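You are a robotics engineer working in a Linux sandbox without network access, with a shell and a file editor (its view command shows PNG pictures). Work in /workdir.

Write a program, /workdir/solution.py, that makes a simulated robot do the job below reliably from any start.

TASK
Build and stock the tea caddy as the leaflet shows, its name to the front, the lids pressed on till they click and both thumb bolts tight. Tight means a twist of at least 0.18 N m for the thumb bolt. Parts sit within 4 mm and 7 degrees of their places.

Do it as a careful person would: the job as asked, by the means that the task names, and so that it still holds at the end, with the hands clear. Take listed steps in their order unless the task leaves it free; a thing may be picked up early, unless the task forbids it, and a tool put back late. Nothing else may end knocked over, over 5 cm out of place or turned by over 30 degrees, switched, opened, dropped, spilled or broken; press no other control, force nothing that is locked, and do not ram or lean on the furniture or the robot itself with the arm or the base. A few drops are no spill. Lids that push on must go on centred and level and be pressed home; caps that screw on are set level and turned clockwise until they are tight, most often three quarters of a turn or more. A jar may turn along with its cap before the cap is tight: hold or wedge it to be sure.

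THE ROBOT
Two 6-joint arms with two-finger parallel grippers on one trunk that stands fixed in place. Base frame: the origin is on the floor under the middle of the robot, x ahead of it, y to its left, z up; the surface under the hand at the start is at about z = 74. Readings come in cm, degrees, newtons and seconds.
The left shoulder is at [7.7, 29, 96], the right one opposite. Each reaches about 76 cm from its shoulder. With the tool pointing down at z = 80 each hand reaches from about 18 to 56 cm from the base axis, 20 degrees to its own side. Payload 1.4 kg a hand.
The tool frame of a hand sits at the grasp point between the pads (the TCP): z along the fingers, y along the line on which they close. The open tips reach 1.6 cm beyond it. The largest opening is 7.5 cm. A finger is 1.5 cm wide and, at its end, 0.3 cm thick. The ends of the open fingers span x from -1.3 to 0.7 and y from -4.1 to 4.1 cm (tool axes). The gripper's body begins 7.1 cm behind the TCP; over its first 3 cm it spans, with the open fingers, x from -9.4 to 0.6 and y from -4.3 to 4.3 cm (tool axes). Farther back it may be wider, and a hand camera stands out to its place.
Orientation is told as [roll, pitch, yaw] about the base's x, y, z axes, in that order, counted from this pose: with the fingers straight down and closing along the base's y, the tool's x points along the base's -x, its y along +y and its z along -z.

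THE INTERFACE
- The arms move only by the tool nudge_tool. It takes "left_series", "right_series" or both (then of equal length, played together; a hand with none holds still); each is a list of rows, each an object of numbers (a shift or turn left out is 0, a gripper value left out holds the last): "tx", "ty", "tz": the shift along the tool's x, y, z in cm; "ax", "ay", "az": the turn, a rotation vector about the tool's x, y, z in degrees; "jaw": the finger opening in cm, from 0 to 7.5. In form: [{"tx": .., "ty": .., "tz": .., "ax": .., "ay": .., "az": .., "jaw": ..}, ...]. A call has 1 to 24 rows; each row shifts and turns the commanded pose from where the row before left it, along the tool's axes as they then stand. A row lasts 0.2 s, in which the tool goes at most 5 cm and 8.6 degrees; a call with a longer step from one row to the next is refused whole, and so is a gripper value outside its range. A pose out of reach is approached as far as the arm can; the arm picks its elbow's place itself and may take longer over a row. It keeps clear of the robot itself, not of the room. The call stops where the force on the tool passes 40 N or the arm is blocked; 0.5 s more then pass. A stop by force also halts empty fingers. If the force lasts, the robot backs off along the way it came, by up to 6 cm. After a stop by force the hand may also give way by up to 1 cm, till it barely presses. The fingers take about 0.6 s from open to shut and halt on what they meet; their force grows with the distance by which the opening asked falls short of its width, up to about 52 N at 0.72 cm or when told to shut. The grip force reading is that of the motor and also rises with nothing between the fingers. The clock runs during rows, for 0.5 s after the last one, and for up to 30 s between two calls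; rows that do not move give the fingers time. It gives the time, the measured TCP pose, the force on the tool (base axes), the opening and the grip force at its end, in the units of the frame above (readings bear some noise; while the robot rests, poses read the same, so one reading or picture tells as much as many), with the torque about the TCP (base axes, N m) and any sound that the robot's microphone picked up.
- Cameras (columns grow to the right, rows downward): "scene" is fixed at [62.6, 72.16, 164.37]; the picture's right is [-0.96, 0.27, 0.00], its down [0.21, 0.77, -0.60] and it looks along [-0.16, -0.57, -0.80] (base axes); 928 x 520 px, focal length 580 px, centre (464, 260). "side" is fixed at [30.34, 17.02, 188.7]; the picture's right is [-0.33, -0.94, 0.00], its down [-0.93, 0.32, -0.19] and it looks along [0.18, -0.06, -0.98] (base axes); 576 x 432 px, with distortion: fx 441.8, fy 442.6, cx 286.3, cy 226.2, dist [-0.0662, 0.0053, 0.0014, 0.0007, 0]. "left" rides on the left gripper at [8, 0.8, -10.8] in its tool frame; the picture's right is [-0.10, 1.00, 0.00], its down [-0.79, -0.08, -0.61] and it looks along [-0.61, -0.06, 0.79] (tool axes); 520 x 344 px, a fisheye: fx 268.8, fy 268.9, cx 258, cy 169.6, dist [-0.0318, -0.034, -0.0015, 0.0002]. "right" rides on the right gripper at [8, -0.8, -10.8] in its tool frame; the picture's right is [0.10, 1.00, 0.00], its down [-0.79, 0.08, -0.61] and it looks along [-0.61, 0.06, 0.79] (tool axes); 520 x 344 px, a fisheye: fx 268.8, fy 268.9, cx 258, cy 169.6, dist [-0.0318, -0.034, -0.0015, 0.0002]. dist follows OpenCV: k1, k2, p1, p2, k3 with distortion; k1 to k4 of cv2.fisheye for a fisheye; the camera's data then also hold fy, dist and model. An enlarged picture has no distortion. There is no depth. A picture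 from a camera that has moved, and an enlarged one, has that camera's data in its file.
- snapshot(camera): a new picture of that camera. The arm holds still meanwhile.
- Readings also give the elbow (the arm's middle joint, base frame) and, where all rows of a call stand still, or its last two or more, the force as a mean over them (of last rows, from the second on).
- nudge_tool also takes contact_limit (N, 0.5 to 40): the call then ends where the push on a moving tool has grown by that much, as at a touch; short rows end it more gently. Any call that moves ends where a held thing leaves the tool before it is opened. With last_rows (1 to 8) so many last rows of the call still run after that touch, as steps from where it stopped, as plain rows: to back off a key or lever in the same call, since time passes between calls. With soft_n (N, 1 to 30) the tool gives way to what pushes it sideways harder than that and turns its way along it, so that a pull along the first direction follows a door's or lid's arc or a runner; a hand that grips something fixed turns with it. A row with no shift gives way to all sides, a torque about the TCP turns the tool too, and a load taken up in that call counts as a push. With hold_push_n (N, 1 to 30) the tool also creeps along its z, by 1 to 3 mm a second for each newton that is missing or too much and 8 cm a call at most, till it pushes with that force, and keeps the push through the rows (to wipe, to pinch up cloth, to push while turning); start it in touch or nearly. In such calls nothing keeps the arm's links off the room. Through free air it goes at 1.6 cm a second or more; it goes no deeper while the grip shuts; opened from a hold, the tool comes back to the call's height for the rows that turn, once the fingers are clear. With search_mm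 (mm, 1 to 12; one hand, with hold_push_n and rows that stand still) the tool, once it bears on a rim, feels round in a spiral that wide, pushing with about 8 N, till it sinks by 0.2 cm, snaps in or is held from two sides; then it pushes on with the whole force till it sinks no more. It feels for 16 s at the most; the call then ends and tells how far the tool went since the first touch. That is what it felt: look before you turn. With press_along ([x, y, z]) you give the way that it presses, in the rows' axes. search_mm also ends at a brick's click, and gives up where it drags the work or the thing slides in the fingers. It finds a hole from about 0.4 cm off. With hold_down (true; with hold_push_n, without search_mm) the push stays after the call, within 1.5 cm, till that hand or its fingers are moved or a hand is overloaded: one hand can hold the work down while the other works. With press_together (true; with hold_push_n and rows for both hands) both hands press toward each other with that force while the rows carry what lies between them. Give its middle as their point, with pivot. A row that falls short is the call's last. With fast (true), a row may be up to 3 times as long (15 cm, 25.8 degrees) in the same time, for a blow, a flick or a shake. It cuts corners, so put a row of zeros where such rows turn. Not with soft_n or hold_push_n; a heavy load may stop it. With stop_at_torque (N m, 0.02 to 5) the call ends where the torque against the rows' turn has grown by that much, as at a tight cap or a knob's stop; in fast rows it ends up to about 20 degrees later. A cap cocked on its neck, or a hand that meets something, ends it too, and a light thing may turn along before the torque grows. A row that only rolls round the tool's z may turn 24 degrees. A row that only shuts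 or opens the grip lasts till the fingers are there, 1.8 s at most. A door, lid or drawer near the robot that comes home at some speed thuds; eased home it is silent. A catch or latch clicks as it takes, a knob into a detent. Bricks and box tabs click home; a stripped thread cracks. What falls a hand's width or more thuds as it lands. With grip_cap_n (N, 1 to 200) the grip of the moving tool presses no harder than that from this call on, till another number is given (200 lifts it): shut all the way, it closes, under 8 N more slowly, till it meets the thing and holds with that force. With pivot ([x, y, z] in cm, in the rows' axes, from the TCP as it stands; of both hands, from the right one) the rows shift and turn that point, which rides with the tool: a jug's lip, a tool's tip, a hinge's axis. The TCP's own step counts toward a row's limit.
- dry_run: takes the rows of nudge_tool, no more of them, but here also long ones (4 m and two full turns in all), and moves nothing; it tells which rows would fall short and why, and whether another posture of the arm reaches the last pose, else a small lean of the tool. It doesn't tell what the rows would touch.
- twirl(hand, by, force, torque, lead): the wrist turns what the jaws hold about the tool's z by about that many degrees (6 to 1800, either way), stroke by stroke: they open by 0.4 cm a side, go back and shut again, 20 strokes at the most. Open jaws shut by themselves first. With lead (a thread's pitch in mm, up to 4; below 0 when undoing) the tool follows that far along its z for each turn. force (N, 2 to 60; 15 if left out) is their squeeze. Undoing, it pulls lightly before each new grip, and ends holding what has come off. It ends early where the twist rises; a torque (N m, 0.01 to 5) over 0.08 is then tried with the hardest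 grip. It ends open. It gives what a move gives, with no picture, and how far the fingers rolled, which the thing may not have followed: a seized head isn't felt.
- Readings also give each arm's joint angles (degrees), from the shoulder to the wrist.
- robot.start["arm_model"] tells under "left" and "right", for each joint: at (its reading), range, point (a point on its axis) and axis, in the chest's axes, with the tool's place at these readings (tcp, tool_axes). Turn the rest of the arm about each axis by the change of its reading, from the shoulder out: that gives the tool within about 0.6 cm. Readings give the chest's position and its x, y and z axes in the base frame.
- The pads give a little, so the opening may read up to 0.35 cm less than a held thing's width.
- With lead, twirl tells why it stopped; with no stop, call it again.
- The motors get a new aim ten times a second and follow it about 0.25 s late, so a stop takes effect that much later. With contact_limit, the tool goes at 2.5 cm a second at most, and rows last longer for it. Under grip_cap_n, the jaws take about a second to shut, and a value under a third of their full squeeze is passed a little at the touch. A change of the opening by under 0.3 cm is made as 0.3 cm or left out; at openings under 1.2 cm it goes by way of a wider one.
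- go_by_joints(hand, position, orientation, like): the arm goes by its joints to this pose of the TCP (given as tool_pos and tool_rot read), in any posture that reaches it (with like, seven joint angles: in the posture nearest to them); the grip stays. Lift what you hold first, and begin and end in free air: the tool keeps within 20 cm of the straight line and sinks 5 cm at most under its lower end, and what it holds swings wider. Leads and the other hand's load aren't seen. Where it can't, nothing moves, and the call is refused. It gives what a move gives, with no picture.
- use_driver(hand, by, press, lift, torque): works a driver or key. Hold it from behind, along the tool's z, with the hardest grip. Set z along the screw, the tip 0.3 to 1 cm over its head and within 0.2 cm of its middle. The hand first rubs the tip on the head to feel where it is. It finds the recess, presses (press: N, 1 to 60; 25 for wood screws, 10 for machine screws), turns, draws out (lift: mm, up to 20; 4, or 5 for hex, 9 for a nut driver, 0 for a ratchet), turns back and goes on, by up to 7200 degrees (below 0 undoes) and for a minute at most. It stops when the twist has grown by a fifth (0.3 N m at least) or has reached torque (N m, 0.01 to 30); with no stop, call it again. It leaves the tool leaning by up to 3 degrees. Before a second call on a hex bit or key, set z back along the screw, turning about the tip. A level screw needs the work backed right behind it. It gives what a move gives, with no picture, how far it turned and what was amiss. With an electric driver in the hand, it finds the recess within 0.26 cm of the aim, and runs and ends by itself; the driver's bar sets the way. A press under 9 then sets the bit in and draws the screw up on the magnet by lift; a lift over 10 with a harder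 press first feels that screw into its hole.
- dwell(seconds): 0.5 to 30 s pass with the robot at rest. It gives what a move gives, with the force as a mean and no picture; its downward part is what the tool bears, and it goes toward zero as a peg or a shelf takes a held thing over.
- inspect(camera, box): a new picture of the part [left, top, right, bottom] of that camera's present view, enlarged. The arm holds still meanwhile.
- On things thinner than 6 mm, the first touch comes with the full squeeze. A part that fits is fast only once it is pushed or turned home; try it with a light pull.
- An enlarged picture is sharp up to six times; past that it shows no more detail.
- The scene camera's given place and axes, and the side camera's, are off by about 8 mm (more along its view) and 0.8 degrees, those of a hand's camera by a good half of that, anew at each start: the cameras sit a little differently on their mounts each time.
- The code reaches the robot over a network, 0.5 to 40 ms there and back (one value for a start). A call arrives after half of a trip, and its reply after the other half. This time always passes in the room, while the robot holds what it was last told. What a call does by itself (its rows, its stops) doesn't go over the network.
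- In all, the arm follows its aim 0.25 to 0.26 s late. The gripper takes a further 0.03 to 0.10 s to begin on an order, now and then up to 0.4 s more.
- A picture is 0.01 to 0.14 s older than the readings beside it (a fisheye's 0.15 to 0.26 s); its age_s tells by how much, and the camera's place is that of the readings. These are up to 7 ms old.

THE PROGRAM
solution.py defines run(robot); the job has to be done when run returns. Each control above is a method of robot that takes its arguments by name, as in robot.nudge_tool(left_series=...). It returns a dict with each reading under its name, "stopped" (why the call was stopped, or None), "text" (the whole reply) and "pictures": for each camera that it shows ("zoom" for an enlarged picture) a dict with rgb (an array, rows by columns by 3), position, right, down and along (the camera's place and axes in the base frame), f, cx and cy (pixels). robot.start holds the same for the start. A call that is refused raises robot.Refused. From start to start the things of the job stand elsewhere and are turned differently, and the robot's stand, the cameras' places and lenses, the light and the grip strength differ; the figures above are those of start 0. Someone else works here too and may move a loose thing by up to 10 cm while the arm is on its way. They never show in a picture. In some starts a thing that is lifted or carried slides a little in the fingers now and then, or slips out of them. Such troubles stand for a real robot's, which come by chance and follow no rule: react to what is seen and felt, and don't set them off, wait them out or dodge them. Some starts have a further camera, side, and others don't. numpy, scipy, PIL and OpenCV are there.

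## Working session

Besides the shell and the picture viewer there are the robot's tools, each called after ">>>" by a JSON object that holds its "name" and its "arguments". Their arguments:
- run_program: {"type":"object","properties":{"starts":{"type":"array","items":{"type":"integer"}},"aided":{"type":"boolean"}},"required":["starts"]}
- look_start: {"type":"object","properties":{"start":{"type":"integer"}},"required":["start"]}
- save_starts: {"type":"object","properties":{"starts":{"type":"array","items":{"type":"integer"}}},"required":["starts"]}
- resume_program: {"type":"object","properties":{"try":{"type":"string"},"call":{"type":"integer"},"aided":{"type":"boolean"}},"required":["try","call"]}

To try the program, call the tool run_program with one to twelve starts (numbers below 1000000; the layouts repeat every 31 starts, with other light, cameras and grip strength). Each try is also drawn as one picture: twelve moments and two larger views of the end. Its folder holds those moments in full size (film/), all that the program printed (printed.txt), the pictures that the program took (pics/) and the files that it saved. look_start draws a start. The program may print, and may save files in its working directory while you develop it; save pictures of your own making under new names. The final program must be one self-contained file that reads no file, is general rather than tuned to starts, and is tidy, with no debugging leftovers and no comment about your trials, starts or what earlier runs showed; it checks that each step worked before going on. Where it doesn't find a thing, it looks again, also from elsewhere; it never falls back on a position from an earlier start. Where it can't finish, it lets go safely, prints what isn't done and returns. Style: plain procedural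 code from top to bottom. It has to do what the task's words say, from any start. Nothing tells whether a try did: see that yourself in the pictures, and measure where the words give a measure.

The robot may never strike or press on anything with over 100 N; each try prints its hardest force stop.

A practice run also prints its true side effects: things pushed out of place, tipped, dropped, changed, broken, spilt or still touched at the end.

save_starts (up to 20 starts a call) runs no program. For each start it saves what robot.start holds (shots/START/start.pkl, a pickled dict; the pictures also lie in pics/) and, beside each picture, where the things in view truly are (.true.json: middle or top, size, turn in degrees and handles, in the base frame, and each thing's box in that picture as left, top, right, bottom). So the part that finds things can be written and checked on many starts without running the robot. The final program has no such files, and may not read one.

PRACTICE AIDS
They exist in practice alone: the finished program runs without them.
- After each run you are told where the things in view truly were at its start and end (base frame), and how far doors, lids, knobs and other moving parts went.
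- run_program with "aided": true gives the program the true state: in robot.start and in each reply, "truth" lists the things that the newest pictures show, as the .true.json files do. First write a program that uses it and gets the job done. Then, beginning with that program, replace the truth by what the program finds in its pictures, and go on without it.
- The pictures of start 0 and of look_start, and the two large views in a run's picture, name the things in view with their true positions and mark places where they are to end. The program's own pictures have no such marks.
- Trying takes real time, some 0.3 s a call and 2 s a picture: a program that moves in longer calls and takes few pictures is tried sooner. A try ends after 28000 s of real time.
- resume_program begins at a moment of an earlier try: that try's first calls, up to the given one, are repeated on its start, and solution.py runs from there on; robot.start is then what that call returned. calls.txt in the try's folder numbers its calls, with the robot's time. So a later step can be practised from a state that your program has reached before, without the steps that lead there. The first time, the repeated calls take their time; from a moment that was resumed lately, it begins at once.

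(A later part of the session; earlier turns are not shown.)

```bash
cd /workdir && sed -n 152,235p runs/031_start0/log.txt | cut -c1-200
```

```text
192/277   drive r 1  True dq [ 0.06 -0.04 -0.06  0.07 -0.14  0.23] eq [-0.03  0.02 -0.04  0.23  0.04  0.03] e [-0.03 -0.08 -0.02] F [ 2.  1. -1.] o 0.4
193/278   drive r 1  True dq [ 0.03 -0.02  0.05 -0.23 -0.04 -0.03] eq [-0.07  0.   -0.01  0.13 -0.06 -0.04] e [-0.   -0.08 -0.01] F [-1.  0. -0.] o 0.4
194/278   drive r 1  True dq [ 0.07 -0.    0.01 -0.14  0.06  0.04] eq [-0.12  0.01 -0.02  0.13 -0.08 -0.08] e [ 0.03 -0.11 -0.01] F [-2. -1. -0.] o 0.4
197/278   register ['scene'] True 0.60 of 753
197/278 look#38 short divider 0.70  ri0.62/16 le0.70/145 sc0.70/162 d [ 0.04 -0.    0.02  0.15  0.26  0.03] at [  5.89   0.01   4.36   0.31   0.2  -89.86] true [ 5.8 -0.   4.3] yaw 0 tilt 2
198/282   drive r 4 T True dq [-0.03  1.02  0.87 -1.85 -0.29  0.27] eq [ 0.06 -0.55 -0.53  0.72 -0.1  -0.16] e [0.04 0.14 0.73] F [1. 0. 2.] o 0.4
199/282   TEXT nudge_tool the right tool went since the first touch: [-0.19, -0.13, -1.67] | stopped in row 3 (right hand): it sank and bears again, or is held from two sides; the commanded pose is no
199/286   press 8 {'search_mm': 4} [-0.13 -0.14 -1.61] [-0.5, 0.2, 1.9]
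202/286   register ['scene'] True 0.55 of 728
202/286 look#39 short divider 0.74  ri0.67/6 le0.90/86 sc0.60/97 d [-0.15  0.01  0.21 -0.21  4.74 -0.1 ] at [  5.82   0.16   2.6   -0.04   7.85 -89.83] true [ 5.8 -0.   2.5] yaw 1 tilt 8
203/289   drive r 4 T True dq [ -1.54   9.66 -18.08  14.94  -4.88   0.72] eq [ 0.31 -1.97  0.95  0.69  1.2  -0.37] e [-0.08 -0.1   1.4 ] F [-1. -1.  4.] o 0.4
204/291   drive r 3  True dq [-0.01 -1.33 -4.13  5.45 -0.   -0.01] eq [-0.02 -0.21  0.76 -0.66 -0.14  0.22] e [-0.02  0.04 -0.14] F [-1. -2. -1.] o 0.4
207/291   register ['scene'] True 0.56 of 738
207/291 look#40 short divider 0.72  ri0.66/18 le0.72/155 sc0.72/162 d [-0.22 -0.01  0.29  0.3   6.07 -0.19] at [  5.64   0.32   5.3    0.88   7.06 -89.29] true [5.61 0.2  5.2 ] yaw 0 tilt 7
210/296   drive r 2  True dq [-0.13  4.91 -6.25  3.97 -0.02 -0.31] eq [-0.15 -2.3   3.17 -2.05  0.01 -0.31] e [-0.09 -0.28  0.63] F [-2. -1.  2.] o 0.4
210/296   drive r 2  True dq [ 0.09 -0.62 -1.3  -0.27 -0.02  0.19] eq [-0.14 -2.29  3.17 -2.05  0.01 -0.31] e [-0.09 -0.28  0.63] F [-2. -1.  2.] o 0.4
210/296   drive r 2  True dq [ -1.61  13.64 -27.03  18.76  -4.95   0.69] eq [-0.04 -2.25  3.17 -2.11  0.06 -0.36] e [-0.09 -0.28  0.63] F [-2. -1.  2.] o 0.4
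211/297   drive r 1  True dq [ 0.15  2.3  -3.17  2.05 -0.01  0.31] eq [ 0.17 -0.55  1.56 -0.24  0.17  0.1 ] e [-0.76 -0.43 -0.33] F [ 2. -1.  2.] o 0.4
212/298   drive r 1  True dq [-0.17  0.55 -1.56  0.24 -0.17 -0.11] eq [-0.13 -1.87  4.14 -1.58  0.07 -0.01] e [-0.6  -0.66 -0.28] F [-2. -2.  0.] o 0.4
213/299   drive r 1  True dq [ 0.14  1.87 -4.14  1.58 -0.07  0.01] eq [ 0.09 -1.51  3.5  -1.45  0.06 -0.01] e [-0.67 -0.44 -0.32] F [-0.  0.  2.] o 0.4
216/303   drive r 2  True dq [-0.16  0.71 -3.66  1.1  -0.07  0.07] eq [-0.09 -1.04  3.2  -1.46  0.08  0.04] e [-0.57 -0.58 -0.61] F [1. 0. 0.] o 0.4
216/303   drive r 2  True dq [ 0.1   1.14  0.67  0.76 -0.08 -0.02] eq [-0.09 -1.04  3.2  -1.46  0.08  0.04] e [-0.57 -0.58 -0.61] F [1. 0. 0.] o 0.4
216/303   drive r 1  True dq [-0.09  1.51 -3.5   1.45 -0.06  0.01] eq [-0.09 -1.04  3.2  -1.46  0.08  0.04] e [-0.57 -0.58 -0.61] F [1. 0. 0.] o 0.4
219/303   register ['scene'] True 0.56 of 681
219/303 look#41 short divider 0.65  ri0.61/14 le0.59/140 sc0.71/168 d [-0.04 -0.    0.    0.19  0.06  0.05] at [  6.05  -0.36   4.04   0.4   -0.12 -90.04] true [ 5.99 -0.31  4.  ] yaw 0 tilt 2
220/306   drive r 1  True dq [-0.11  1.34 -3.37  1.68 -0.29 -0.07] eq [ 0.06  0.21 -0.49 -0.47  0.05  0.  ] e [-0.05 -0.   -0.01] F [1. 1. 3.] o 0.4
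223/306   register ['scene'] True 0.56 of 686
223/306 look#42 short divider 0.66  ri0.68/14 le0.58/142 sc0.71/170 d [-0.   -0.    0.02  0.08  0.13  0.03] at [  6.05  -0.37   4.1    0.15   0.33 -90.05] true [ 6.09 -0.31  4.  ] yaw 0 tilt 2
226/311   drive r 2  True dq [-0.06 -0.11 -1.26 -0.64 -0.21 -0.08] eq [ 0.   -1.97  4.67 -2.53 -0.15  0.06] e [-0.5  -0.35 -0.37] F [-0. -1. -1.] o 0.4
226/311   drive r 2  True dq [-0.    1.9  -0.7   0.67  0.09 -0.2 ] eq [ 0.01 -1.96  4.67 -2.52 -0.13  0.06] e [-0.5  -0.35 -0.37] F [-0. -1. -1.] o 0.4
226/311   drive r 1  True dq [-0.13 -0.59  0.68  0.09 -0.35 -0.08] eq [ 0.03 -1.95  4.67 -2.5  -0.12  0.07] e [-0.5  -0.35 -0.37] F [-0. -1. -1.] o 0.4
227/312   drive r 1  True dq [ 0.02  1.99 -4.67  2.56  0.17 -0.05] eq [ 0.05 -2.04  4.72 -3.02  0.08  0.03] e [-0.35 -0.24 -0.33] F [-2. -2.  2.] o 0.4
228/313   drive r 1  True dq [-0.05  2.04 -4.72  3.02 -0.08 -0.03] eq [ 0.05 -2.16  4.94 -3.17 -0.    0.02] e [-0.35 -0.21 -0.31] F [1. 0. 4.] o 0.4
229/314   drive r 1  True dq [-0.05  2.16 -4.94  3.17  0.   -0.02] eq [ 0.07 -2.63  5.87 -3.76  0.01  0.11] e [-0.34 -0.17 -0.29] F [1. 1. 2.] o 0.4
230/315   drive r 1  True dq [-0.07  2.63 -5.87  3.77 -0.01 -0.11] eq [-0.01 -2.01  4.54 -1.74 -0.13 -0.28] e [-0.72 -0.55 -0.33] F [-3. -3.  1.] o 0.4
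233/315 look#43 short divider 0.67  ri0.49/13 le0.59/134 sc0.74/177 d [ 0.02  0.01 -0.01  0.09 -0.48 -0.05] at [  6.17  -0.73   4.08   0.53  -1.18 -90.09] true [ 6.28 -0.72  4.  ] yaw 0 tilt 2
236/320   drive r 2  True dq [ 0.01 -0.17 -2.19  0.84 -0.18  0.02] eq [-0.02 -2.37  2.02 -2.27 -0.16 -0.07] e [0.49 0.39 1.35] F [-1. -1.  1.] o 0.4
236/320   drive r 2  True dq [ 0.05  2.54 -2.13  0.73  0.1  -0.01] eq [-0.01 -2.37  2.02 -2.25 -0.14 -0.05] e [0.49 0.39 1.35] F [-1. -1.  1.] o 0.4
236/320   drive r 2  True dq [-0.    1.01 -4.55  3.55 -0.   -0.  ] eq [ 0.02 -2.37  2.02 -2.22 -0.12 -0.01] e [0.49 0.39 1.35] F [-1. -1.  1.] o 0.4
239/320   register ['right'] False 0.16 of 679
239/320   register ['left'] False 0.47 of 511
239/320   register ['scene'] True 0.58 of 657
239/320 look#44 short divider 0.81 x4 ri0.81/16 d [-0.3  -0.01  0.28 -0.22  5.79 -0.14] at [  5.66   0.11   6.94  -1.3    6.62 -90.16] true [ 6.37 -0.92  4.  ] yaw 0 tilt 1
242/328   drive r 3  False dq [ 0.09  5.47 -4.79  3.89  0.11  0.02] eq [ 0.11  0.1   2.58 -0.04  0.14 -0.08] e [-2.61 -1.89 -1.65] F [1. 1. 4.] o 0.4
242/328   drive r 5  False dq [ 0.01 -1.22 -3.88  0.66 -0.16  0.  ] eq [ 0.13  0.1   2.58 -0.01  0.16 -0.04] e [-2.61 -1.89 -1.65] F [1. 1. 4.] o 0.4
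242/328   drive r 3  False dq [-1.01  3.56 -2.01  4.71 -2.95 -0.36] eq [ 0.16  0.11  2.58  0.02  0.18 -0.  ] e [-2.61 -1.89 -1.65] F [1. 1. 4.] o 0.4
245/328   register ['right'] False 0.27 of 601
245/328   register ['scene'] True 0.60 of 679
245/328 look#45 short divider 0.84 x4 ri0.48/10 sc0.86/110 d [-0.84  0.1   0.72 -0.49  1.09 -1.01] at [  7.66  -1.85   3.36   1.04  -0.9  -91.06] true [ 7.04 -1.75  4.  ] yaw 0 tilt 2
246/332   drive r 3  False dq [ 0.32  0.55 -2.58  0.59 -0.46 -0.66] eq [-0.22 -2.39  4.48 -1.92  0.14 -0.08] e [-1.57 -1.51 -0.15] F [1. 1. 2.] o 0.4
249/332 look#46 short divider 0.70  ri0.65/16 le0.69/135 sc0.71/174 d [ 0.89  0.01 -0.73  0.21 -1.79  0.14] at [  7.4   -2.18   4.07   0.29  -1.17 -90.23] true [ 7.33 -2.16  4.  ] yaw 0 tilt 2
250/336   drive r 3  False dq [ 0.21  2.33 -4.53  1.03  0.42 -0.1 ] eq [-0.08 -1.86  2.53 -0.76  0.07  0.17] e [-1.71 -1.38  0.17] F [0. 0. 5.] o 0.4
253/336 look#47 short divider 0.67  ri0.64/16 le0.62/136 sc0.71/177 d [ 0.02 -0.03  0.01  0.32  0.29  0.32] at [  7.32  -2.09   4.08   0.56  -0.39 -89.93] true [ 7.33 -2.06  4.  ] yaw 0 tilt 2
254/340   drive r 2  True dq [-0.   -0.03 -2.44  2.47 -0.   -0.  ] eq [-0.05 -3.21  8.52 -5.28 -0.12  0.15] e [-0.13 -0.08 -0.9 ] F [ 1.  0. -1.] o 0.4
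257/340 look#48 short divider 0.72  ri0.66/17 le0.73/142 sc0.72/179 d [ 0.04 -0.03  0.02 -0.03  0.19  0.29] at [  7.59  -2.51   4.12   0.66  -0.45 -89.74] true [ 7.62 -2.47  4.  ] yaw 0 tilt 2
259/344   drive r 3  False dq [-0.02  4.14 -3.7   3.29 -0.14  0.03] eq [ 0.08 -2.18  5.85 -2.27  0.2   0.  ] e [-2.44 -1.8  -1.06] F [2. 1. 8.] o 0.4
259/344   drive r 4  False dq [-0.06  4.45 -8.56  3.38 -0.23  0.26] eq [ 0.07 -2.15  5.85 -2.2   0.22  0.04] e [-2.44 -1.8  -1.06] F [2. 1. 8.] o 0.4
262/344   register ['scene'] True 0.62 of 665
262/344 look#49 short divider 0.68  ri0.58/16 le0.66/131 sc0.70/178 d [-0.01  0.01  0.01  0.18 -0.   -0.11] at [  7.13  -1.83   4.13   0.28   0.31 -90.01] true [ 7.14 -1.85  4.1 ] yaw 0 tilt 2
265/351   drive r 3  False dq [-0.1   2.97 -1.74  2.17 -0.15 -0.02] eq [-0.24 -2.73  4.54 -2.82 -0.52 -0.06] e [-1.52 -1.22  0.06] F [ 2.  0. 14.] o 0.4
265/351   drive r 2  False dq [ 0.11  2.94 -4.34  3.18 -0.12  0.11] eq [-0.24 -2.8   4.54 -2.87 -0.51 -0.06] e [-1.52 -1.22  0.06] F [ 2.  0. 14.] o 0.4
265/351   drive r 3  False dq [-0.09  2.96 -5.86  3.   -0.42 -0.02] eq [-0.25 -2.83  4.54 -2.9  -0.5  -0.06] e [-1.52 -1.22  0.06] F [ 2.  0. 14.] o 0.4
268/351 look#50 short divider 0.79  ri0.64/16 le0.67/135 sc0.89/178 d [ 0.01  0.02 -0.01  0.03 -0.19 -0.02] at [  7.17  -1.83   4.09  -0.52  -0.4  -90.17] true [ 7.14 -1.85  4.  ] yaw 0 tilt 3
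269/354   drive r 3  False dq [ 0.3   2.3  -4.51  2.18  0.67 -0.01] eq [ 0.15  0.1  -0.69  1.27  0.35  0.15] e [-2.07 -1.46 -0.22] F [-1. -2. 11.] o 0.4
272/354   register ['scene'] True 0.58 of 651
272/354 look#51 short divider 0.68  ri0.58/16 le0.65/134 sc0.72/177 d [-0.03 -0.02  0.01  0.04  0.46  0.06] at [  7.14  -1.85   4.07   0.89  -0.29 -90.11] true [ 7.14 -1.85  4.  ] yaw 0 tilt 2
274/358   drive r 2  True dq [ 0.04  0.18 -2.76  2.53  0.04 -0.11] eq [ 0.06 -1.25  2.89 -1.24  0.07  0.16] e [-0.36 -0.2  -0.2 ] F [-1. -2.  4.] o 0.4
274/358   drive r 2  True dq [-0.   -1.5   0.57  0.94 -0.   -0.  ] eq [ 0.04 -1.25  2.89 -1.21  0.08  0.19] e [-0.36 -0.2  -0.2 ] F [-1. -2.  4.] o 0.4
277/358 look#52 short divider 0.63 x2 ri0.54/17 le0.52/140 sc0.73/168 d [ 0.1   0.06  0.06  0.95 -0.79 -0.23] at [  7.69  -2.8    4.27   2.83  -2.5  -90.56] true [ 7.71 -2.77  4.1 ] yaw 0 tilt 2
280/365   drive r 3  False dq [ 0.11  1.6  -3.77 -0.39  0.84  0.56] eq [ 0.08  0.03  0.31  0.18 -0.52 -0.15] e [-1.62 -0.91 -0.41] F [-0. -1.  4.] o 0.4
280/365   drive r 4  False dq [-0.13 -0.77  0.55 -5.09 -0.92 -0.04] eq [ 0.07  0.18  0.31  0.34 -0.52 -0.09] e [-1.62 -0.91 -0.41] F [-0. -1.  4.] o 0.4
280/365   drive r 4  False dq [-0.4   1.87 -2.91 -2.79 -1.06 -0.67] eq [ 0.05  0.32  0.31  0.49 -0.51 -0.03] e [-1.62 -0.91 -0.41] F [-0. -1.  4.] o 0.4
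283/365   register ['scene'] True 0.61 of 683
283/365 look#53 short divider 0.74  ri0.54/15 le0.68/140 sc0.81/185 d [-0.15 -0.04  0.02 -0.28  2.1  -0.02] at [  6.66  -1.49   4.29  -0.67   1.89 -89.6 ] true [ 6.65 -1.53  4.2 ] yaw 1 tilt 5
284/368   drive r 2  False dq [-0.31  0.34 -0.23  1.9  -0.49  0.21] eq [-0.15 -1.3   2.7  -3.28 -0.16  0.06] e [-1.42 -1.14 -0.4 ] F [ 1. -1.  9.] o 0.4
287/368   register ['scene'] True 0.61 of 671
287/368 look#54 short divider 0.74  ri0.53/16 le0.68/139 sc0.81/185 d [ 0.   -0.02 -0.   -0.09  0.07  0.17] at [  6.58  -1.38   4.3   -1.29   2.07 -89.84] true [ 6.65 -1.43  4.2 ] yaw 0 tilt 5
290/374   drive r 2  False dq [-0.04  1.65 -2.7   3.83  0.09 -0.41] eq [ 0.12  0.01 -0.65 -1.81  0.    0.33] e [-1.45 -0.91 -0.13] F [2. 2. 8.] o 0.4
290/374   drive r 2  False dq [-0.1   1.43 -2.29  3.53  0.29  0.  ] eq [ 0.12  0.   -0.65 -1.81  0.01  0.34] e [-1.45 -0.91 -0.13] F [2. 2. 8.] o 0.4
290/374   drive r 2  False dq [-0.16  1.51 -2.68  3.68 -0.08  0.03] eq [ 0.13  0.   -0.65 -1.8   0.02  0.34] e [-1.45 -0.91 -0.13] F [2. 2. 8.] o 0.4
293/374   register ['scene'] True 0.61 of 672
293/374 look#55 short divider 0.72  ri0.53/16 le0.69/138 sc0.76/187 d [ 0.02 -0.    0.01  0.27 -0.21  0.11] at [  6.65  -1.44   4.27  -1.58   1.43 -90.39] true [ 6.75 -1.44  4.2 ] yaw 0 tilt 5
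295/377   TEXT nudge_tool right hand out of reach, approached as far as the arm can: row 2 (row 2: the arm can't take that pose from this posture; short by 1.3 cm and 1.0 degrees)
295/378   drive r 2  False dq [-0.04  1.01 -4.    0.64  0.06  0.02] eq [ 0.01 -2.33  3.07 -1.11  0.06 -0.09] e [-0.13 -0.11  0.71] F [-1. -2.  4.] o 0.4
```

```bash
cd /workdir && grep -h "TEXT" runs/031_start*/log.txt runs/026_start*/log.txt | sed 's/^[0-9/]* *TEXT//; s/\[[^]]*\]/[]/g; s/[0-9.]\+/N/g' | cut -c1-330 | sort | uniq -c | sort -rn | head -20; grep -n "MARK 1 " -A22 runs/031_start10/log.txt | cut -c1-230; grep -n "PLAN short divider" -B1 -A8 runs/031_start3/log.txt | sed -n 20,50p | cut -c1-230; cat e7.py
```

```text
    580  nudge_tool stops so far: N, the hardest at N N
     10  nudge_tool the right tool went since the first touch: [] | stopped in row N (right hand): it sank and bears again, or is held from two sides; the commanded pose is now the measured one
     10  nudge_tool the right tool went since the first touch: []
      6  nudge_tool the left tool went since the first touch: [] | stopped in row N (left hand): it sank and bears again, or is held from two sides; the commanded pose is now the measured one
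      5  nudge_tool the left tool went since the first touch: []
      5  nudge_tool heard: snap
      4  nudge_tool right hand out of reach, approached as far as the arm can: row N (row N: joint N at its end (N is at the shoulder); short by N cm and N degrees)
      3  nudge_tool heard: snap | stops so far: N, the hardest at N N
      2  nudge_tool stops so far: N, the hardest at N N | stopped in row N (left hand): the torque grew by the amount asked; the commanded pose is now the measured one
      2  nudge_tool stopped in row N (left hand): the torque grew by the amount asked; the commanded pose is now the measured one
      2  nudge_tool stopped in row N (left hand): the arm was blocked; the commanded pose is now the measured one
      1  nudge_tool the right tool went since the first touch: [] | stops so far: N, the hardest at N N | stopped in row N (right hand): it sank and bears again, or is held from two sides; the commanded pose is now the measured one
      1  nudge_tool the right tool went since the first touch: [] | stops so far: N, the hardest at N N
      1  nudge_tool the left tool went since the first touch: [] | stops so far: N, the hardest at N N | stopped in row N (left hand): it sank and bears again, or is held from two sides; the commanded pose is now the measured one
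      1  nudge_tool the left tool went since the first touch: [] | stops so far: N, the hardest at N N
      1  nudge_tool stops so far: N, the hardest at N N | stopped in row N (left hand): the force on the tool passed its limit at N N (the readings are from after the stop); the commanded pose is now the measured one
      1  nudge_tool right hand out of reach, approached as far as the arm can: row N (row N: the arm is stretched; short by N cm and N degrees)
      1  nudge_tool right hand out of reach, approached as far as the arm can: row N (row N: the arm can't take that pose from this posture; short by N cm and N degrees)
78:104/144 MARK 1 real 330
79-108/144   find tray True [51.54 18.99] [51.54 19.  ]
80-108/144   find bar True [33.23 21.98] [33.19 21.9 ]
81-108/144   find lid False [38.24 42.52] 
82-108/144   find lid True [45.33 43.28] [45.33 43.33]
83-108/144 PLAN short divider 4.5 right [-5. 30.  3.] [ 2.6 -0.   2.2] [59.23 -3.16 74.4 ] 3s
84-109/159   drive l 17  True dq [-32.44 -38.52  -7.54  68.54 -34.16 -76.26] eq [ 0.22 -0.52  0.    0.05  0.22  0.62] e [ 0.   -0.16  0.27] F [-0.  0. -1.] o 7.5
85-110/159   find lid False [38.24 42.52] 
86-111/166   drive r 22  True dq [ 47.8   55.78 -33.   -42.45  42.87  96.62] eq [-0.11 -0.29 -0.18  0.08  0.48 -0.45] e [ 0.17 -0.21  0.39] F [-4. -2.  0.] o 2.92
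87-112/166 look#18 short divider 0.91  ri0.91/147 d [ -0.     0.02  -0.   -12.61  -0.07   0.01] at [ 30.29   8.27   0.35 -15.04  -0.09 -90.92] true [30.44  8.07  0.4 ] yaw -1 tilt 21
88-112/166 PLAN short divider inf 2s
89-112/166 MARK 2 real 381
90-114/175   drive r 28  True dq [-62.35 -60.29  30.42  44.79 -17.13 -47.66] eq [ 0.28 -1.02  0.7  -0.45 -0.11  0.42] e [-0.05  0.24  0.03] F [ 1. -0. -1.] o 7.5
91-115/180   drive l 19  True dq [-15.16  -2.57  -3.57   3.06  25.96  47.  ] eq [ 0.48  0.57  0.43 -0.42  0.12  0.06] e [ 0.2   0.01 -0.41] F [-1. -0. -1.] o 7.5
116-157/237   drive r 4  True dq [-0.01  2.4   1.37 -3.94 -0.01  0.12] eq [ 0.05  0.09  0.08  0.29 -0.02  0.1 ] e [-0.22  0.05 -0.12] F [-1.  0.  1.] o 2.9
117-158/238   drive r 1  True dq [-0.07 -0.07 -0.14 -0.22  0.03 -0.08] eq [ 0.12  0.   -0.14 -0.02  0.03  0.04] e [0.09 0.1  0.06] F [0. 0. 0.] o 2.9
--
133-182/265 MARK 2 real 589
134:182/265 PLAN short divider 1.2 right [ 4. 15.  1.] [-2.6   0.    2.11] direct 0s
135-183/270   drive r 18  True dq [-36.42  -2.09  -3.51   2.9  -12.08 -46.98] eq [-0.07  0.3  -0.27 -0.11  0.02  0.02] e [ 0.15 -0.12 -0.07] F [-3. -0. -1.] o 2.9
136-184/270 look#33 short divider 0.19 x2 ri0.19/102 d [ 0.    0.01 -0.02 -6.77 -0.04  0.02] at [ 29.12   7.84   0.35  -8.2   -0.13 -78.36] true [28.97  7.57  0.4 ] yaw 11 tilt 21
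137-187/270 look#34 short rack 0.54  ri0.74/103 si0.54/174 sc0.45/246 d [0.11 0.06 0.   0.   0.   0.32] at [  24.52    6.9     0.      0.     -0.   -168.36] 
138-191/270   find long rack True [36.33  0.6 ] [36.29  0.79]
139-191/270   find short rack True [ 54.46 -25.21] [ 54.36 -25.14]
140:191/270 PLAN short divider 1.2 right [ 4. 20.  2.] [ 2.6  -0.    2.15] direct 0s
141-192/279   drive r 10  True dq [ -0.85 -18.7   33.72 -19.91  -1.44  -0.41] eq [ 0.13  0.31 -0.41  0.53  0.11 -0.01] e [-0.09 -0.   -0.15] F [ 2. -1.  0.] o 2.9
142-193/279 look#35 short divider 0.23 x2 ri0.23/140 d [ 0.01  0.01 -0.02 -5.82  0.01  0.08] at [ 29.13   7.85   0.33  -7.92  -0.08 -78.47] true [28.97  7.57  0.4 ] yaw 11 tilt 21
143-196/279 look#36 short rack 0.60  ri0.80/141 si0.60/173 sc0.49/246 d [-0.07 -0.1   0.    0.    0.    0.15] at [  24.53    6.91    0.      0.     -0.   -168.32] 
144-200/279   find short divider False [ 54.83 -29.37] 
145-201/289   drive l 19  True dq [-14.62  -3.87  -3.44   3.12  26.08  47.31] eq [ 0.11 -0.51  0.67 -0.27  0.24  0.29] e [-0.09 -0.12 -0.07] F [-0. -2. -2.] o 7.48
146-202/294   drive r 21  True dq [-42.19 -51.31  14.83  42.45  -2.67 -22.58] eq [ 0.18 -0.34  0.1  -0.03 -0.05  0.03] e [-0.02 -0.01  0.08] F [ 0.  1. -0.] o 7.5
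147-206/294   find short divider True [ 54.83 -29.37] [ 54.85 -29.44]
148:206/294 PLAN short divider 2.0 right [ 5. 35.  3.] [ 2.6  -0.    2.21] direct 0s
149-207/301   drive l 19  True dq [ 14.17   3.94   3.46  -2.99 -26.53 -48.87] eq [-0.01 -0.12  0.01 -0.28  0.45  0.37] e [ 0.07  0.18 -0.03] F [-2. -0. -1.] o 7.48
150-209/306   drive r 23  True dq [ 40.78  41.83   5.25 -67.83   0.12  22.25] eq [-0.16  0.19  0.2   0.04  0.01  0.3 ] e [-0.07 -0.12 -0.23] F [ 0. -0.  2.] o 2.93
151-210/306 look#37 short divider 0.64 x2 ri0.64/36 d [-0.    0.51  0.02 -0.    0.03 -0.62] at [ 29.32   7.87   0.34  -2.4   -0.07 -78.57] 
152-211/309   drive r 5  True dq [ -0.35   6.     3.97 -10.48  -0.09  -0.43] eq [-0.09  0.07 -0.07  0.5  -0.23 -0.41] e [-0.18  0.01 -0.1 ] F [-1.  0.  2.] o 2.93
153-212/309 look#38 short divider 0.69  ri0.69/48 d [ 0.05  0.01  0.   -0.    0.   -0.06] at [ 29.3    7.83   0.34  -2.4   -0.07 -78.63] 
154-213/310   drive r 1  True dq [-0.23  0.48  0.32 -1.27  0.11  0.29] eq [ 0.12 -0.16  0.47 -0.41  0.19  0.  ] e [-0.12  0.04 -0.05] F [-0.  1.  1.] o 2.93
155-214/312   drive r 4  True dq [-0.13  3.7   0.39 -4.   -0.18 -0.  ] eq [-0.01 -0.02  0.2  -0.41 -0.26 -0.01] e [ 0.02  0.05 -0.  ] F [-0.  1.  1.] o 2.93
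156-216/314   drive r 3  True dq [ 0.02 -3.26 -0.76  4.01  0.01  0.01] eq [-0.   -0.06 -0.54  0.49 -0.02  0.01] e [ 0.19 -0.03  0.22] F [ 0. -0. -1.] o 0.4
def which(robot):
    for s in (0,3,5,8):
        st=pickle.load(open(f'/workdir/shots/{s}/start.pkl','rb'))
        if norm(np.array(st['right_tool_pos'])-robot.start['right_tool_pos'])+norm(np.array(st['left_tool_pos'])-robot.start['left_tool_pos'])<.3: return s
def topple(kind,seats,n=0):
    seat=[s for s in seats if s['kind']==kind][n]
    move=choose_move(seat,seats,[])
    if move['cost']==np.inf or not pick(move): log('NO PICK'); return
    hand,t=move['hand'],move['thing']; rng=np.random.default_rng(1)
    G=inv(t['local']); pts=surface(t['shape'])[:,:3]; best=(np.inf,None)
    others=known([t])
    for x in np.arange(STATE['front']+6,60,2):
        for y in range(-36,45,3):
            for yaw in range(0,360,30):
                R=rot([0,0,yaw])@rot([22,0,0] if 'divider' in kind else [0,-45,0] if kind!='lid' else [0,-50,0])
                T=frame((x,y,TABLE+(.9 if kind!='lid' else 6)-(pts@R[2]).min()),R); c=strain(hand,T@G)
                if c<best[0]:
                    L=frame((x,y,TABLE+1),rot([0,0,yaw])@rot([90,0,0] if 'divider' in kind else [0,-90,0]))
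                    room=clearance([raised(L,3)],surface(t['shape'],0),[]) 
                    P=carry(L,pts); gap=min(norm((carry(inv(o['T']),P)-np.clip(carry(inv(o['T']),P),o['shape']['low'],o['shape']['high']))[:,:2]).min() for o in others)
                    c=c+max(0,7-gap)*.6
                    if c<best[0] and clearance([T@G],gripper_points(hand['opening']+1),others+[PLATE])>0: best=(c,T@G)
    log('TOPPLE',kind,best[0],best[1][:3,3])
    try:
        travel(hand,within_reach(hand,raised(best[1],5))); drive(hand,line(hand['T'],best[1]))
    except Dropped: log('dropped early')
    set_jaw(hand,0) if False else None
    find_dropped(hand,[]); mark('top_'+kind.replace(' ','_'))
    ok=fill(seat,seats); log('RESULT',kind,ok); print(kind,ok)
def run(robot):
    s=which(robot); set_up(robot); seats=all_seats(); survey(least=3)
    STATE["front"] = min(corners_of(thing)[:, 0].min() for thing in known())
    print(s,'name',name_to_front())
    if s==0:
        t=things_of('creamer')[0]
        for mode,v in (('pos',.3),('pos',.7),('push',6),('pos',1.2),('pos',.5)):
            plan=plan_drag(t)
            if not plan: break
            hand,H,shift=plan; start=middle_of(t); park(STATE['hands']['left'],[H])
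            travel(hand, within_reach(hand, raised(H, 3)), 0); sight(hand,t); a=middle_of(t)
            H=frame(middle_of(t)-start)@H
            settle(hand, within_reach(hand, raised(H, 1)), within=0.2)
            if mode=='pos':
                drive(hand,line(hand['T'],raised(H,-v),.3),True); A=hand['T']
                drive(hand,line(raised(H,-v),raised(frame(shift)@H,-v),.2),True)
            else:
                press(hand,2,6); A=hand['T']
                nudge(hand, rows_through(A, line(A, frame(shift) @ A, 0.2), 1),hold_push_n=v, press_along=(-A[2, :3]).tolist())
            B=hand['T']; F=STATE['reply']['right_ft_force']
            drive(hand, line(hand["T"], raised(hand["T"], 3)))
            put(t, frame(shift / 2) @ t["T"], None, sliding(1, 8), frame(middle_of(t))); sight(hand,t)
            print(mode,v,'tip',carry(A,[0,0,1.65]),carry(B,[0,0,1.65]),F,'carton',a,middle_of(t)-a,np.round(tool_angles(A)),np.round(tool_angles(B)))
        topple('post',seats)
    if s==3:
        topple('long divider',seats)
    if s==5:
        topple('black tea',seats); topple('beaker',seats); topple('lid',seats)
    if s==8:
        topple('short divider',seats); print([fill(x,seats) for x in seats[15:18]]); topple('bolt',seats)
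    for hand in STATE['hands'].values(): withdraw(hand)
```

```bash
cd /workdir && grep -h "press 28" -B1 runs/031_start1/log.txt runs/026_start4/log.txt | cut -c1-120; cat src/c_vision.py | sed -n 95,205p; cat ed.py
```

```text
466/642   TEXT nudge_tool heard: snap
466/644   press 28 {} [-0.   -0.02 -0.19] [-2.8, -0.3, 22.5]
--
496/683   press 18 {} [ 0.03 -0.02 -0.07] [-0.2, 0.3, 15.0]
497/685   press 28 {} [ 0.05 -0.01 -0.1 ] [-2.8, -0.3, 23.3]
--
523/710   TEXT nudge_tool heard: snap
523/712   press 28 {} [-0.02  0.02 -0.14] [-3.3, 0.8, 23.0]
--
555/755   TEXT nudge_tool heard: snap
555/756   press 28 {} [-0.01  0.01 -0.18] [-3.7, 0.1, 21.3]
--
451/689   TEXT nudge_tool heard: snap | stops so far: 1, the hardest at 40 N
451/691   press 28 {} [-0.04 -0.02 -0.21] [-2.4, 0.5, 22.7]
--
481/733   TEXT nudge_tool heard: snap | stops so far: 1, the hardest at 40 N
481/735   press 28 {} [ 0.02 -0.03 -0.2 ] [-2.1, 1.7, 22.7]
--
566/852   TEXT nudge_tool heard: snap | stops so far: 1, the hardest at 40 N
566/853   press 28 {} [-0.09 -0.1  -0.18] [-1.4, 1.6, 22.1]
        if model["high"][2] > 1.5 and T[2, 3] < TABLE + 1.5:
            own = T[:3, :3].T @ (ahead - T[:3, 3:])
            gap = np.sqrt(((own - np.clip(own, model["low"][:, None], model["high"][:, None])) ** 2).sum(0))
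            light *= 1 - 0.25 * np.exp(-gap / 2.5) * (owner < 0) * (T[2, 3] < TABLE + 0.2)
            shut_in |= (gap == 0) & (owner >= 0) & (model is not SHAPES["stand"])
    metal = np.isin(colour[:, 2], [COLOUR[name][2] for name in ("gold", "brass", "steel")])
    return colour * np.where(metal, 1, light * np.where(shut_in, 0.55, 1))[:, None], owner


def outline(model, eye, gap):
    """Points on a shape's edges, with their directions, in the shape's frame."""
    points, ways, lines = [np.zeros((0, 3))], [np.zeros((0, 3))], list(model["lines"])
    for x, y, r, z0, z1 in model["rounds"]:
        a = np.linspace(0, 2 * np.pi, int(np.clip(6.3 * r / gap, 10, 90)), endpoint=False)
        for z in (z0, z1):
            points.append(np.c_[x + r * np.cos(a), y + r * np.sin(a), z + 0 * a])
            ways.append(np.c_[-np.sin(a), np.cos(a), 0 * a])
        e = eye[:2] - (x, y)
        spread = np.arccos(min(1, r / max(norm(e), 1e-6)))
        for a in np.arctan2(e[1], e[0]) + np.array([-spread, spread]):
            lines.append([[x + r * np.cos(a), y + r * np.sin(a), z] for z in (z0, z1)])
    lines = np.array(lines)
    count = np.round(norm(lines[:, 1] - lines[:, 0]) / gap + 0.2).astype(int)
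    k = np.repeat(np.arange(len(count)), count)
    t = (np.arange(len(k)) - np.repeat(np.cumsum(count) - count, count) + 0.5) / count[k]
    along = lines[k, 1] - lines[k, 0]
    return np.vstack(points + [lines[k, 0] + along * t[:, None]]), np.vstack(ways + [unit(along)])


def surface(model, room=0.0):
    """Points all over a shape's edges, each with this much room round it."""
    points = outline(model, np.array([50.0, 0, 0]), 0.8)[0]
    return np.c_[points, np.full(len(points), room)]


def edges(view, things, scene):
    """The edges of these things that the view should show, with the step of colour across each."""
    eye, focal = view["camera"]["T"][:3, 3], view["focal"][0]
    parts = []
    for number, thing in enumerate(things):
        T, model = thing["T"], thing["shape"]
        origin = carry(inv(T), eye)
        far = max(norm(origin - model["middle"]), 10)
        points, ways = outline(model, origin, min(6 * far / focal, 1.0))
        parts.append((points, carry(T, points), ways @ T[:3, :3].T, np.full(len(points), number)))
    local, P, ways, who = [np.concatenate(column) for column in zip(*parts)]
    far, rays = norm(P - eye), unit(P - eye)
    across = np.cross(rays, ways)
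    k = np.flatnonzero(in_picture(view, project(view, P)) & (norm(across) > 0.25))
    k = k[cast(scene, eye, rays[k])[0] > far[k] - 0.05]
    pixel = unit(across[k]) / focal
    seen = render(scene, eye, np.vstack([rays[k] + s * pixel for s in (-2.6, -0.7, 0.7, 2.6)]))[0].reshape(4, -1, 3)
    step, clutter = seen[2] - seen[1], norm(seen[0] - seen[1]) + norm(seen[3] - seen[2])
    keep = (norm(step) > 0.07) & np.isfinite(clutter)
    k, step, clutter, pixel = k[keep], step[keep], clutter[keep], pixel[keep]
    uv = project(view, P[k])
    normal = unit(project(view, P[k] + 0.01 * ways[k]) - uv)[:, ::-1] * (1, -1)
    normal *= np.sign((normal * (project(view, eye + rays[k] + pixel) - uv)).sum(1))[:, None]
    hue = step - 0.5 * step.mean(1, keepdims=True)
    weight = np.minimum(norm(step) / 0.5, 1) * norm(across[k]) * np.where(clutter > 0.3 * norm(step), 0.35, 1)
    # Between two pale greys, or two shades of one hue, shadows decide which side is the brighter.
    ratio = np.log(seen[2, keep] / seen[1, keep])
    shades = (np.ptp(ratio, axis=1) < 0.2) & (np.abs(ratio.mean(1)) < 0.4)
    either = (seen[1:3, keep].min((0, 2)) > 0.7) & (np.ptp(seen[1:3, keep], axis=2).max(0) < 0.08)
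    weight, either = np.where(shades & ~either, 0.6, 1) * weight, either | shades
    return dict(local=local[k], who=who[k], uv=uv, normal=normal, weight=weight, either=either,
                level=seen[1:3, keep].mean((0, 2)), probe=hue / (hue * step).sum(1)[:, None])


def match(view, found, span):
    """The offset in pixels from each edge to the best fitting step in the picture, and how sure that is."""
    offsets, along = np.arange(-span - 2, span + 3), found["normal"][:, ::-1] * (1, -1)
    light = sum(sample(view["light"], (found["uv"] + s * along)[:, None] + offsets[:, None] * found["normal"][:, None])
                for s in (-1.7, 0, 1.7)) / 3
    level = np.sqrt(light).mean(1, keepdims=True) + 0.01
    light = light / (2 * level) * np.clip(found["level"][:, None, None] / level.mean(2, keepdims=True), 1, 1.8)
    steps = ((light[:, 2:] - light[:, :-2]) * found["probe"][:, None]).sum(2)
    steps = np.where(found["either"][:, None], np.abs(steps), steps)
    middle, offsets = steps[:, 1:-1], offsets[2:-2]
    peak = (middle >= steps[:, :-2]) & (middle > steps[:, 2:]) & (middle > 0.08)
    score = peak * np.minimum(middle, 0.6) * np.exp(-0.5 * (offsets / (0.6 * span + 0.5)) ** 2)
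    i, j = np.arange(len(score)), score.argmax(1)
    a, b, c = steps[i, j], steps[i, j + 1], steps[i, j + 2]
    fine = np.clip(0.5 * (a - c) / np.minimum(a - 2 * b + c, -1e-6), -0.5, 0.5)
    return offsets[j] + fine, peak[i, j] * np.clip(b / 0.3, 0, 1)


def agreement(view, found, P, blur):
    """For each placing P of the edge points, how well the blurred picture bears them out (0 to 1)."""
    if blur not in view["slopes"]:
        image = cv2.GaussianBlur(view["image"], (0, 0), blur)
        view["slopes"][blur] = [cv2.Sobel(image, cv2.CV_32F, a, 1 - a) * float(0.31 * np.hypot(blur, 1))
                                for a in (1, 0)]
    uv, normal = project(view, P), found["normal"]
    gx, gy = [np.einsum("snc,nc->sn", sample(g, uv), found["probe"].astype(np.float32)) for g in view["slopes"][blur]]
    across, along = gx * normal[:, 0] + gy * normal[:, 1], np.abs(gx * normal[:, 1] - gy * normal[:, 0])
    across = np.where(found["either"], np.maximum(across, -0.7 * across), across)
    return np.clip((across - 0.7 * along) / 0.6, 0, 1) @ found["weight"] / found["weight"].sum()


def thinned(found, most):
    total = np.cumsum(found["weight"])
    k = np.unique(np.searchsorted(total, (np.arange(most) + 0.5) / most * total[-1]))
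    return {name: column[k] for name, column in found.items()}


def edge_points(things, found):
    T = np.array([thing["T"] for thing in things])[found["who"]]
    return np.einsum("nij,nj->ni", T[:, :3, :3], found["local"]) + T[:, :3, 3]


def sub(f,a,b,n=1):
    s=open('/workdir/src/'+f).read(); assert s.count(a)>=1,(f,a); open('/workdir/src/'+f,'w').write(s.replace(a,b) if n==0 else s.replace(a,b,n))
def span(f,a,b,new):
    s=open('/workdir/src/'+f).read(); i=s.index(a); j=s.index(b,i) if b else len(s); open('/workdir/src/'+f,'w').write(s[:i]+new+s[j:])
```

```bash
cd /workdir && cat src/f_find.py
```

```text
# ---------------------------------------------------------------- finding things

GRID_STEP = 0.8
GRID = np.stack(np.meshgrid(np.arange(12, 92, GRID_STEP), np.arange(-72, 76, GRID_STEP), [TABLE], indexing="ij"),
                -1)[:, :, 0]


def likeness(a, b):
    """How alike two colours are (0 to 1), going more by hue than by brightness."""
    d = np.log(np.asarray(a) + 0.06) - np.log(np.asarray(b) + 0.06)
    return np.exp(-0.5 * (((d[..., 0] - d[..., 1]) / 0.17) ** 2 + ((d[..., 2] - d[..., 1]) / 0.27) ** 2
                          + (d.mean(-1) / 0.45) ** 2))


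def with_riders(thing):
    return [thing] + [rider for other in STATE["things"] if other["on"] is thing for rider in with_riders(other)]


def is_held(thing):
    return thing["on"] is not None and thing["on"]["kind"] == "hand"


def base_of(thing):
    """The thing that this one stands in, or itself."""
    return base_of(thing["on"]) if thing["on"] and not is_held(thing) else thing


def corners_of(thing, grow=0.0):
    model = thing["shape"]
    return carry(thing["T"], list(itertools.product(*zip(model["low"] - grow, model["high"] + grow))))


def middle_of(thing):
    return carry(thing["T"], thing["shape"]["middle"])


def has_fallen(thing):
    return thing["on"] is None and lean(thing["T"]) > 25


def lying_poses(thing):
    """The poses, over a level surface, in which a thing lies when it has fallen over."""
    points = surface(thing["shape"])[:, :3]
    return [frame(-UP * (points @ rot(turn)[2]).min(), rot(turn)) for turn in LYING.get(thing["kind"], ())]


def colour_fit(view, group, scene):
    """How well the picture has the things' colours, how well the table's round them, and how much of them shows."""
    eye = view["camera"]["T"][:3, 3]
    corners = np.vstack([corners_of(thing, 1.2) for thing in group])
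    low, high = corners.min(0), corners.max(0)
    P = low + (high - low) * np.random.default_rng(0).random((900, 3))
    uv, rays = project(view, P), unit(P - eye)
    paint, owner = render(group + scene, eye, rays)
    like = likeness(sample(view["image"], uv[None])[0], paint)
    usable = in_picture(view, uv) & np.isfinite(like)
    on_it, round_it = usable & (owner >= 0) & (owner < len(group)), usable & (owner < 0)
    whole = cast(group, eye, rays)[1] >= 0
    return (like[on_it].sum() / max(on_it.sum(), 1), (like[round_it].sum() + 1) / (round_it.sum() + 1),
            on_it.sum() / max(whole.sum(), 1))


def patch_of(thing, rest):
    """The middle and the size of the patch of colour that a thing makes when it rests in this pose."""
    model = thing["shape"]
    if lean(rest):
        corners = carry(rest, model["solids"][0]["corners"])
        return corners.mean(0), np.ptp(corners, axis=0)
    middle = {"stand": (0, 5.5, 0.75), "sugar": (0, 0, 1)}.get(thing["kind"], (0, 0, 0.4))
    return middle * np.array([1, 1, model["high"][2]]), model["high"] - model["low"]


def patches(view, thing, rest, scene, near):
    """Places on the table where the picture has a patch of the thing's colour and size, with the patch's heading."""
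    model, eye = thing["shape"], view["camera"]["T"][:3, 3]
    middle, size = patch_of(thing, rest)
    white = thing["kind"] == "sugar"
    P = GRID + UP * middle[2]
    uv = project(view, P)
    image = sample(view["image"], uv)
    free = in_picture(view, uv) & (norm(GRID - near[0]) < near[1] + size[0] if near else True)
    paint, owner = render(scene, eye, unit(P[free] - eye))
    free[free] = (owner < 0) | (likeness(image[free], paint) < 0.3) & (lean(rest) > 0)
    like = (free * likeness(image, 0.85 * np.array(COLOUR[model["solids"][0]["colour"]]))).astype(np.float32)
    if white:
        # On the white table this carton stands out only by its bright top.
        level = cv2.morphologyEx(image.mean(-1), cv2.MORPH_CLOSE, np.ones((3, 3)))
        ring = cv2.dilate(level, cv2.circle(np.zeros((15, 15), np.uint8), (7, 7), 7, 1))
        like *= np.clip((level - cv2.blur(ring, (3, 3))) / 0.15 + 0.2, 0, 1)
    half = int((size[:2].max() / 2 + 4.5) / GRID_STEP)
    offsets = GRID_STEP * np.stack(np.meshgrid(*[np.arange(-half, half + 1)] * 2, [0], indexing="ij"), -1)[:, :, 0]
    yaws = np.arange(0, 180, 10) if size[0] > 1.5 * size[1] else [0]
    scores = []
    for yaw in yaws:
        beyond = (np.abs(offsets @ rot([0, 0, yaw])) - size / 2).max(-1)
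        core, rim = beyond < 0.3, (beyond > 2.5) & (beyond < 4.2)
        scores.append(cv2.filter2D(like, -1, (core / core.sum() - rim / rim.sum()).astype(np.float32)))
    best, spots = np.max(scores, axis=0), []
    while len(spots) < (8 if white else 5) and best.max() > 0.07:
        at = np.unravel_index(best.argmax(), best.shape)
        spots.append((GRID[at], yaws[np.argmax([score[at] for score in scores])] if len(yaws) > 1 else None))
        best[norm(GRID - GRID[at]) < max(4, 0.4 * size[0])] = 0
    return spots


def guesses(view, thing, rest, scene, near):
    """Poses at which the edges of the thing, resting so, roughly show in the view, with a score for each."""
    found_poses, eye, middle = [], view["camera"]["T"][:3, 3], patch_of(thing, rest)[0]
    symmetry = 360 if lean(rest) else thing["shape"]["symmetry"]
    members = [(inv(thing["T"]) @ rider["T"], rider["shape"]) for rider in with_riders(thing)]
    shifts = np.array([(x, y, 0) for x in np.arange(-3.6, 3.7, 0.6) for y in np.arange(-3.6, 3.7, 0.6)])
    spots = patches(view, thing, rest, scene, near)
    for spot, yaw in list(spots) if lean(rest) else ():
        # What has fallen may lie on the thing that shows behind it.
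        ray = unit(spot + middle[2] * UP - eye)
        height = (eye + ray * cast(scene, eye, ray[None])[0])[2] - TABLE
        spots += [(spot + ray * height / ray[2], yaw)] if 0.5 < height < RIM + 0.5 else []
    for spot, yaw in spots:
        blur = int(np.clip(round(0.3 * view["focal"][0] / norm(spot - eye)), 1, 5))
        tried = []
        for turn in np.arange(0, max(symmetry, 1), 15) if yaw is None else yaw + np.array([-5, 0, 5]):
            T = spin(turn, spot) @ frame(middle * [-1, -1, 0]) @ rest
            group = [dict(T=T @ local, shape=model) for local, model in members]
            found = edges(view, group, group + scene)
            amount = found["weight"].sum()
            if amount > 2:
                found = thinned(found, 70)
                score = agreement(view, found, edge_points(group, found) + shifts[:, None], blur)
                tried.append((score.max(), amount, frame(shifts[score.argmax()]) @ T))
        tried.sort(key=lambda guess: -guess[0] * guess[1] ** 0.5)
        found_poses += [(score, T) for score, _, T in tried[:2 if symmetry == 360 else 1]]
    return found_poses


def try_pose(thing, T, view, scene):
    """Fits the thing to the view from about T. Gives how much the picture then looks like it (0 to 1)."""
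    group = with_riders(thing)
    doubt = [1, 1, 0.5, 6, 6, 7] if lean(T) > 25 else sliding(1.0, 6 if thing["shape"]["symmetry"] else 0)
    put(thing, T, None, doubt, frame(carry(T, thing["shape"]["middle"])))
    seek([view], group, group + scene)
    tally = fit([view], group, group + scene, (4, 3))
    colour, table, shown = colour_fit(view, group, scene)
    return support(tally) * min(colour / 0.45, 1) * min(table / 0.55, 1) * min(shown / 0.7, 1)


def find(thing, views):
    """Looks for a thing: where it was, round there, and lying down; or anywhere if it is new. True if it is found."""
    group = with_riders(thing)
    scene, before, place = whole_scene(group), remember(), thing["T"][:3, 3]
    best, after = 0.72, None
    if thing["known"] and views:
        view = max(views, key=lambda view: edges(view, group, group + scene)["weight"].sum())
        if try_pose(thing, thing["T"], view, scene) > 0.62:
            after = remember()
        recall(before)
    searches = [([np.eye(4)], (place, 13)), (lying_poses(thing), (place, 30))]
    for rests, near in searches if thing["known"] else [([np.eye(4)], None)]:
        ranked = [(*guess, view) for view in views for rest in rests if not after
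                  for guess in guesses(view, thing, rest, scene, near)]
        for _, T, view in sorted(ranked, key=lambda guess: -guess[0])[:4]:
            thing["sunk"] = 0
            score = try_pose(thing, T, view, scene)
            if score > best:
                best, after = score, remember()
            recall(before)
            if best > 0.85:
                break
    if after:
        recall(after)
        for member in group:
            member.update(known=True, lost=False)
    return bool(after)


def backdrop(but=()):
    """The things that stand where they were last seen."""
    return [thing for thing in known(but) if not base_of(thing)["lost"] and base_of(thing)["on"] is None]


def register(view, but=()):
    """Fits the standing things to a new view, and marks those that are gone. False if the view would not fit."""
    things, scene, before, camera = backdrop(but), whole_scene(), remember(), view["camera"]
    if not things:
        return False
    tries = []
    for nudged in (False, True) if camera["on"]["on"] else (False,):
        for thing in things:
            if thing["on"] is None:
                loosen(thing, sliding(0.05, 0.2) * (8 if nudged else 1 if camera["on"]["on"] else 0))
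        if nudged:
            loosen(camera["on"]["on"], 2 * LOOK_DOUBT)
        seek([view], things, scene)
        tally = fit([view], things, scene)
        tries.append((support(tally) - 0.08 * nudged, tally, remember()))
        recall(before)
        if support(tally) > 0.7:
            break
    score, tally, after = max(tries, key=FIRST)
    if tally[1, ..., 0].sum() < 10 or score < 0.48:
        return False
    recall(after)
    camera["placed"] = True
    for thing, borne, due in zip(things, *tally[:, 0, :, 0]):
        if thing["on"] is None and due > 10 and borne < 0.25 * due:
            thing["lost"] = True
    return True


def calibrate_camera(hand, views):
    """Finds where a hand's camera sits from the outline of the open fingers in its pictures."""
    fingers = [new_body("fingers", np.eye(4), hand, shape=finger_shape(hand["opening"]))]
    before, tries = remember(), []
    for view in views:
        seek([view], fingers, fingers)
        tries.append((support(fit(views, fingers, fingers, (4, 3, 3))), remember()))
        recall(before)
    score, after = max(tries, key=FIRST)
    recall(after)
    return score
```

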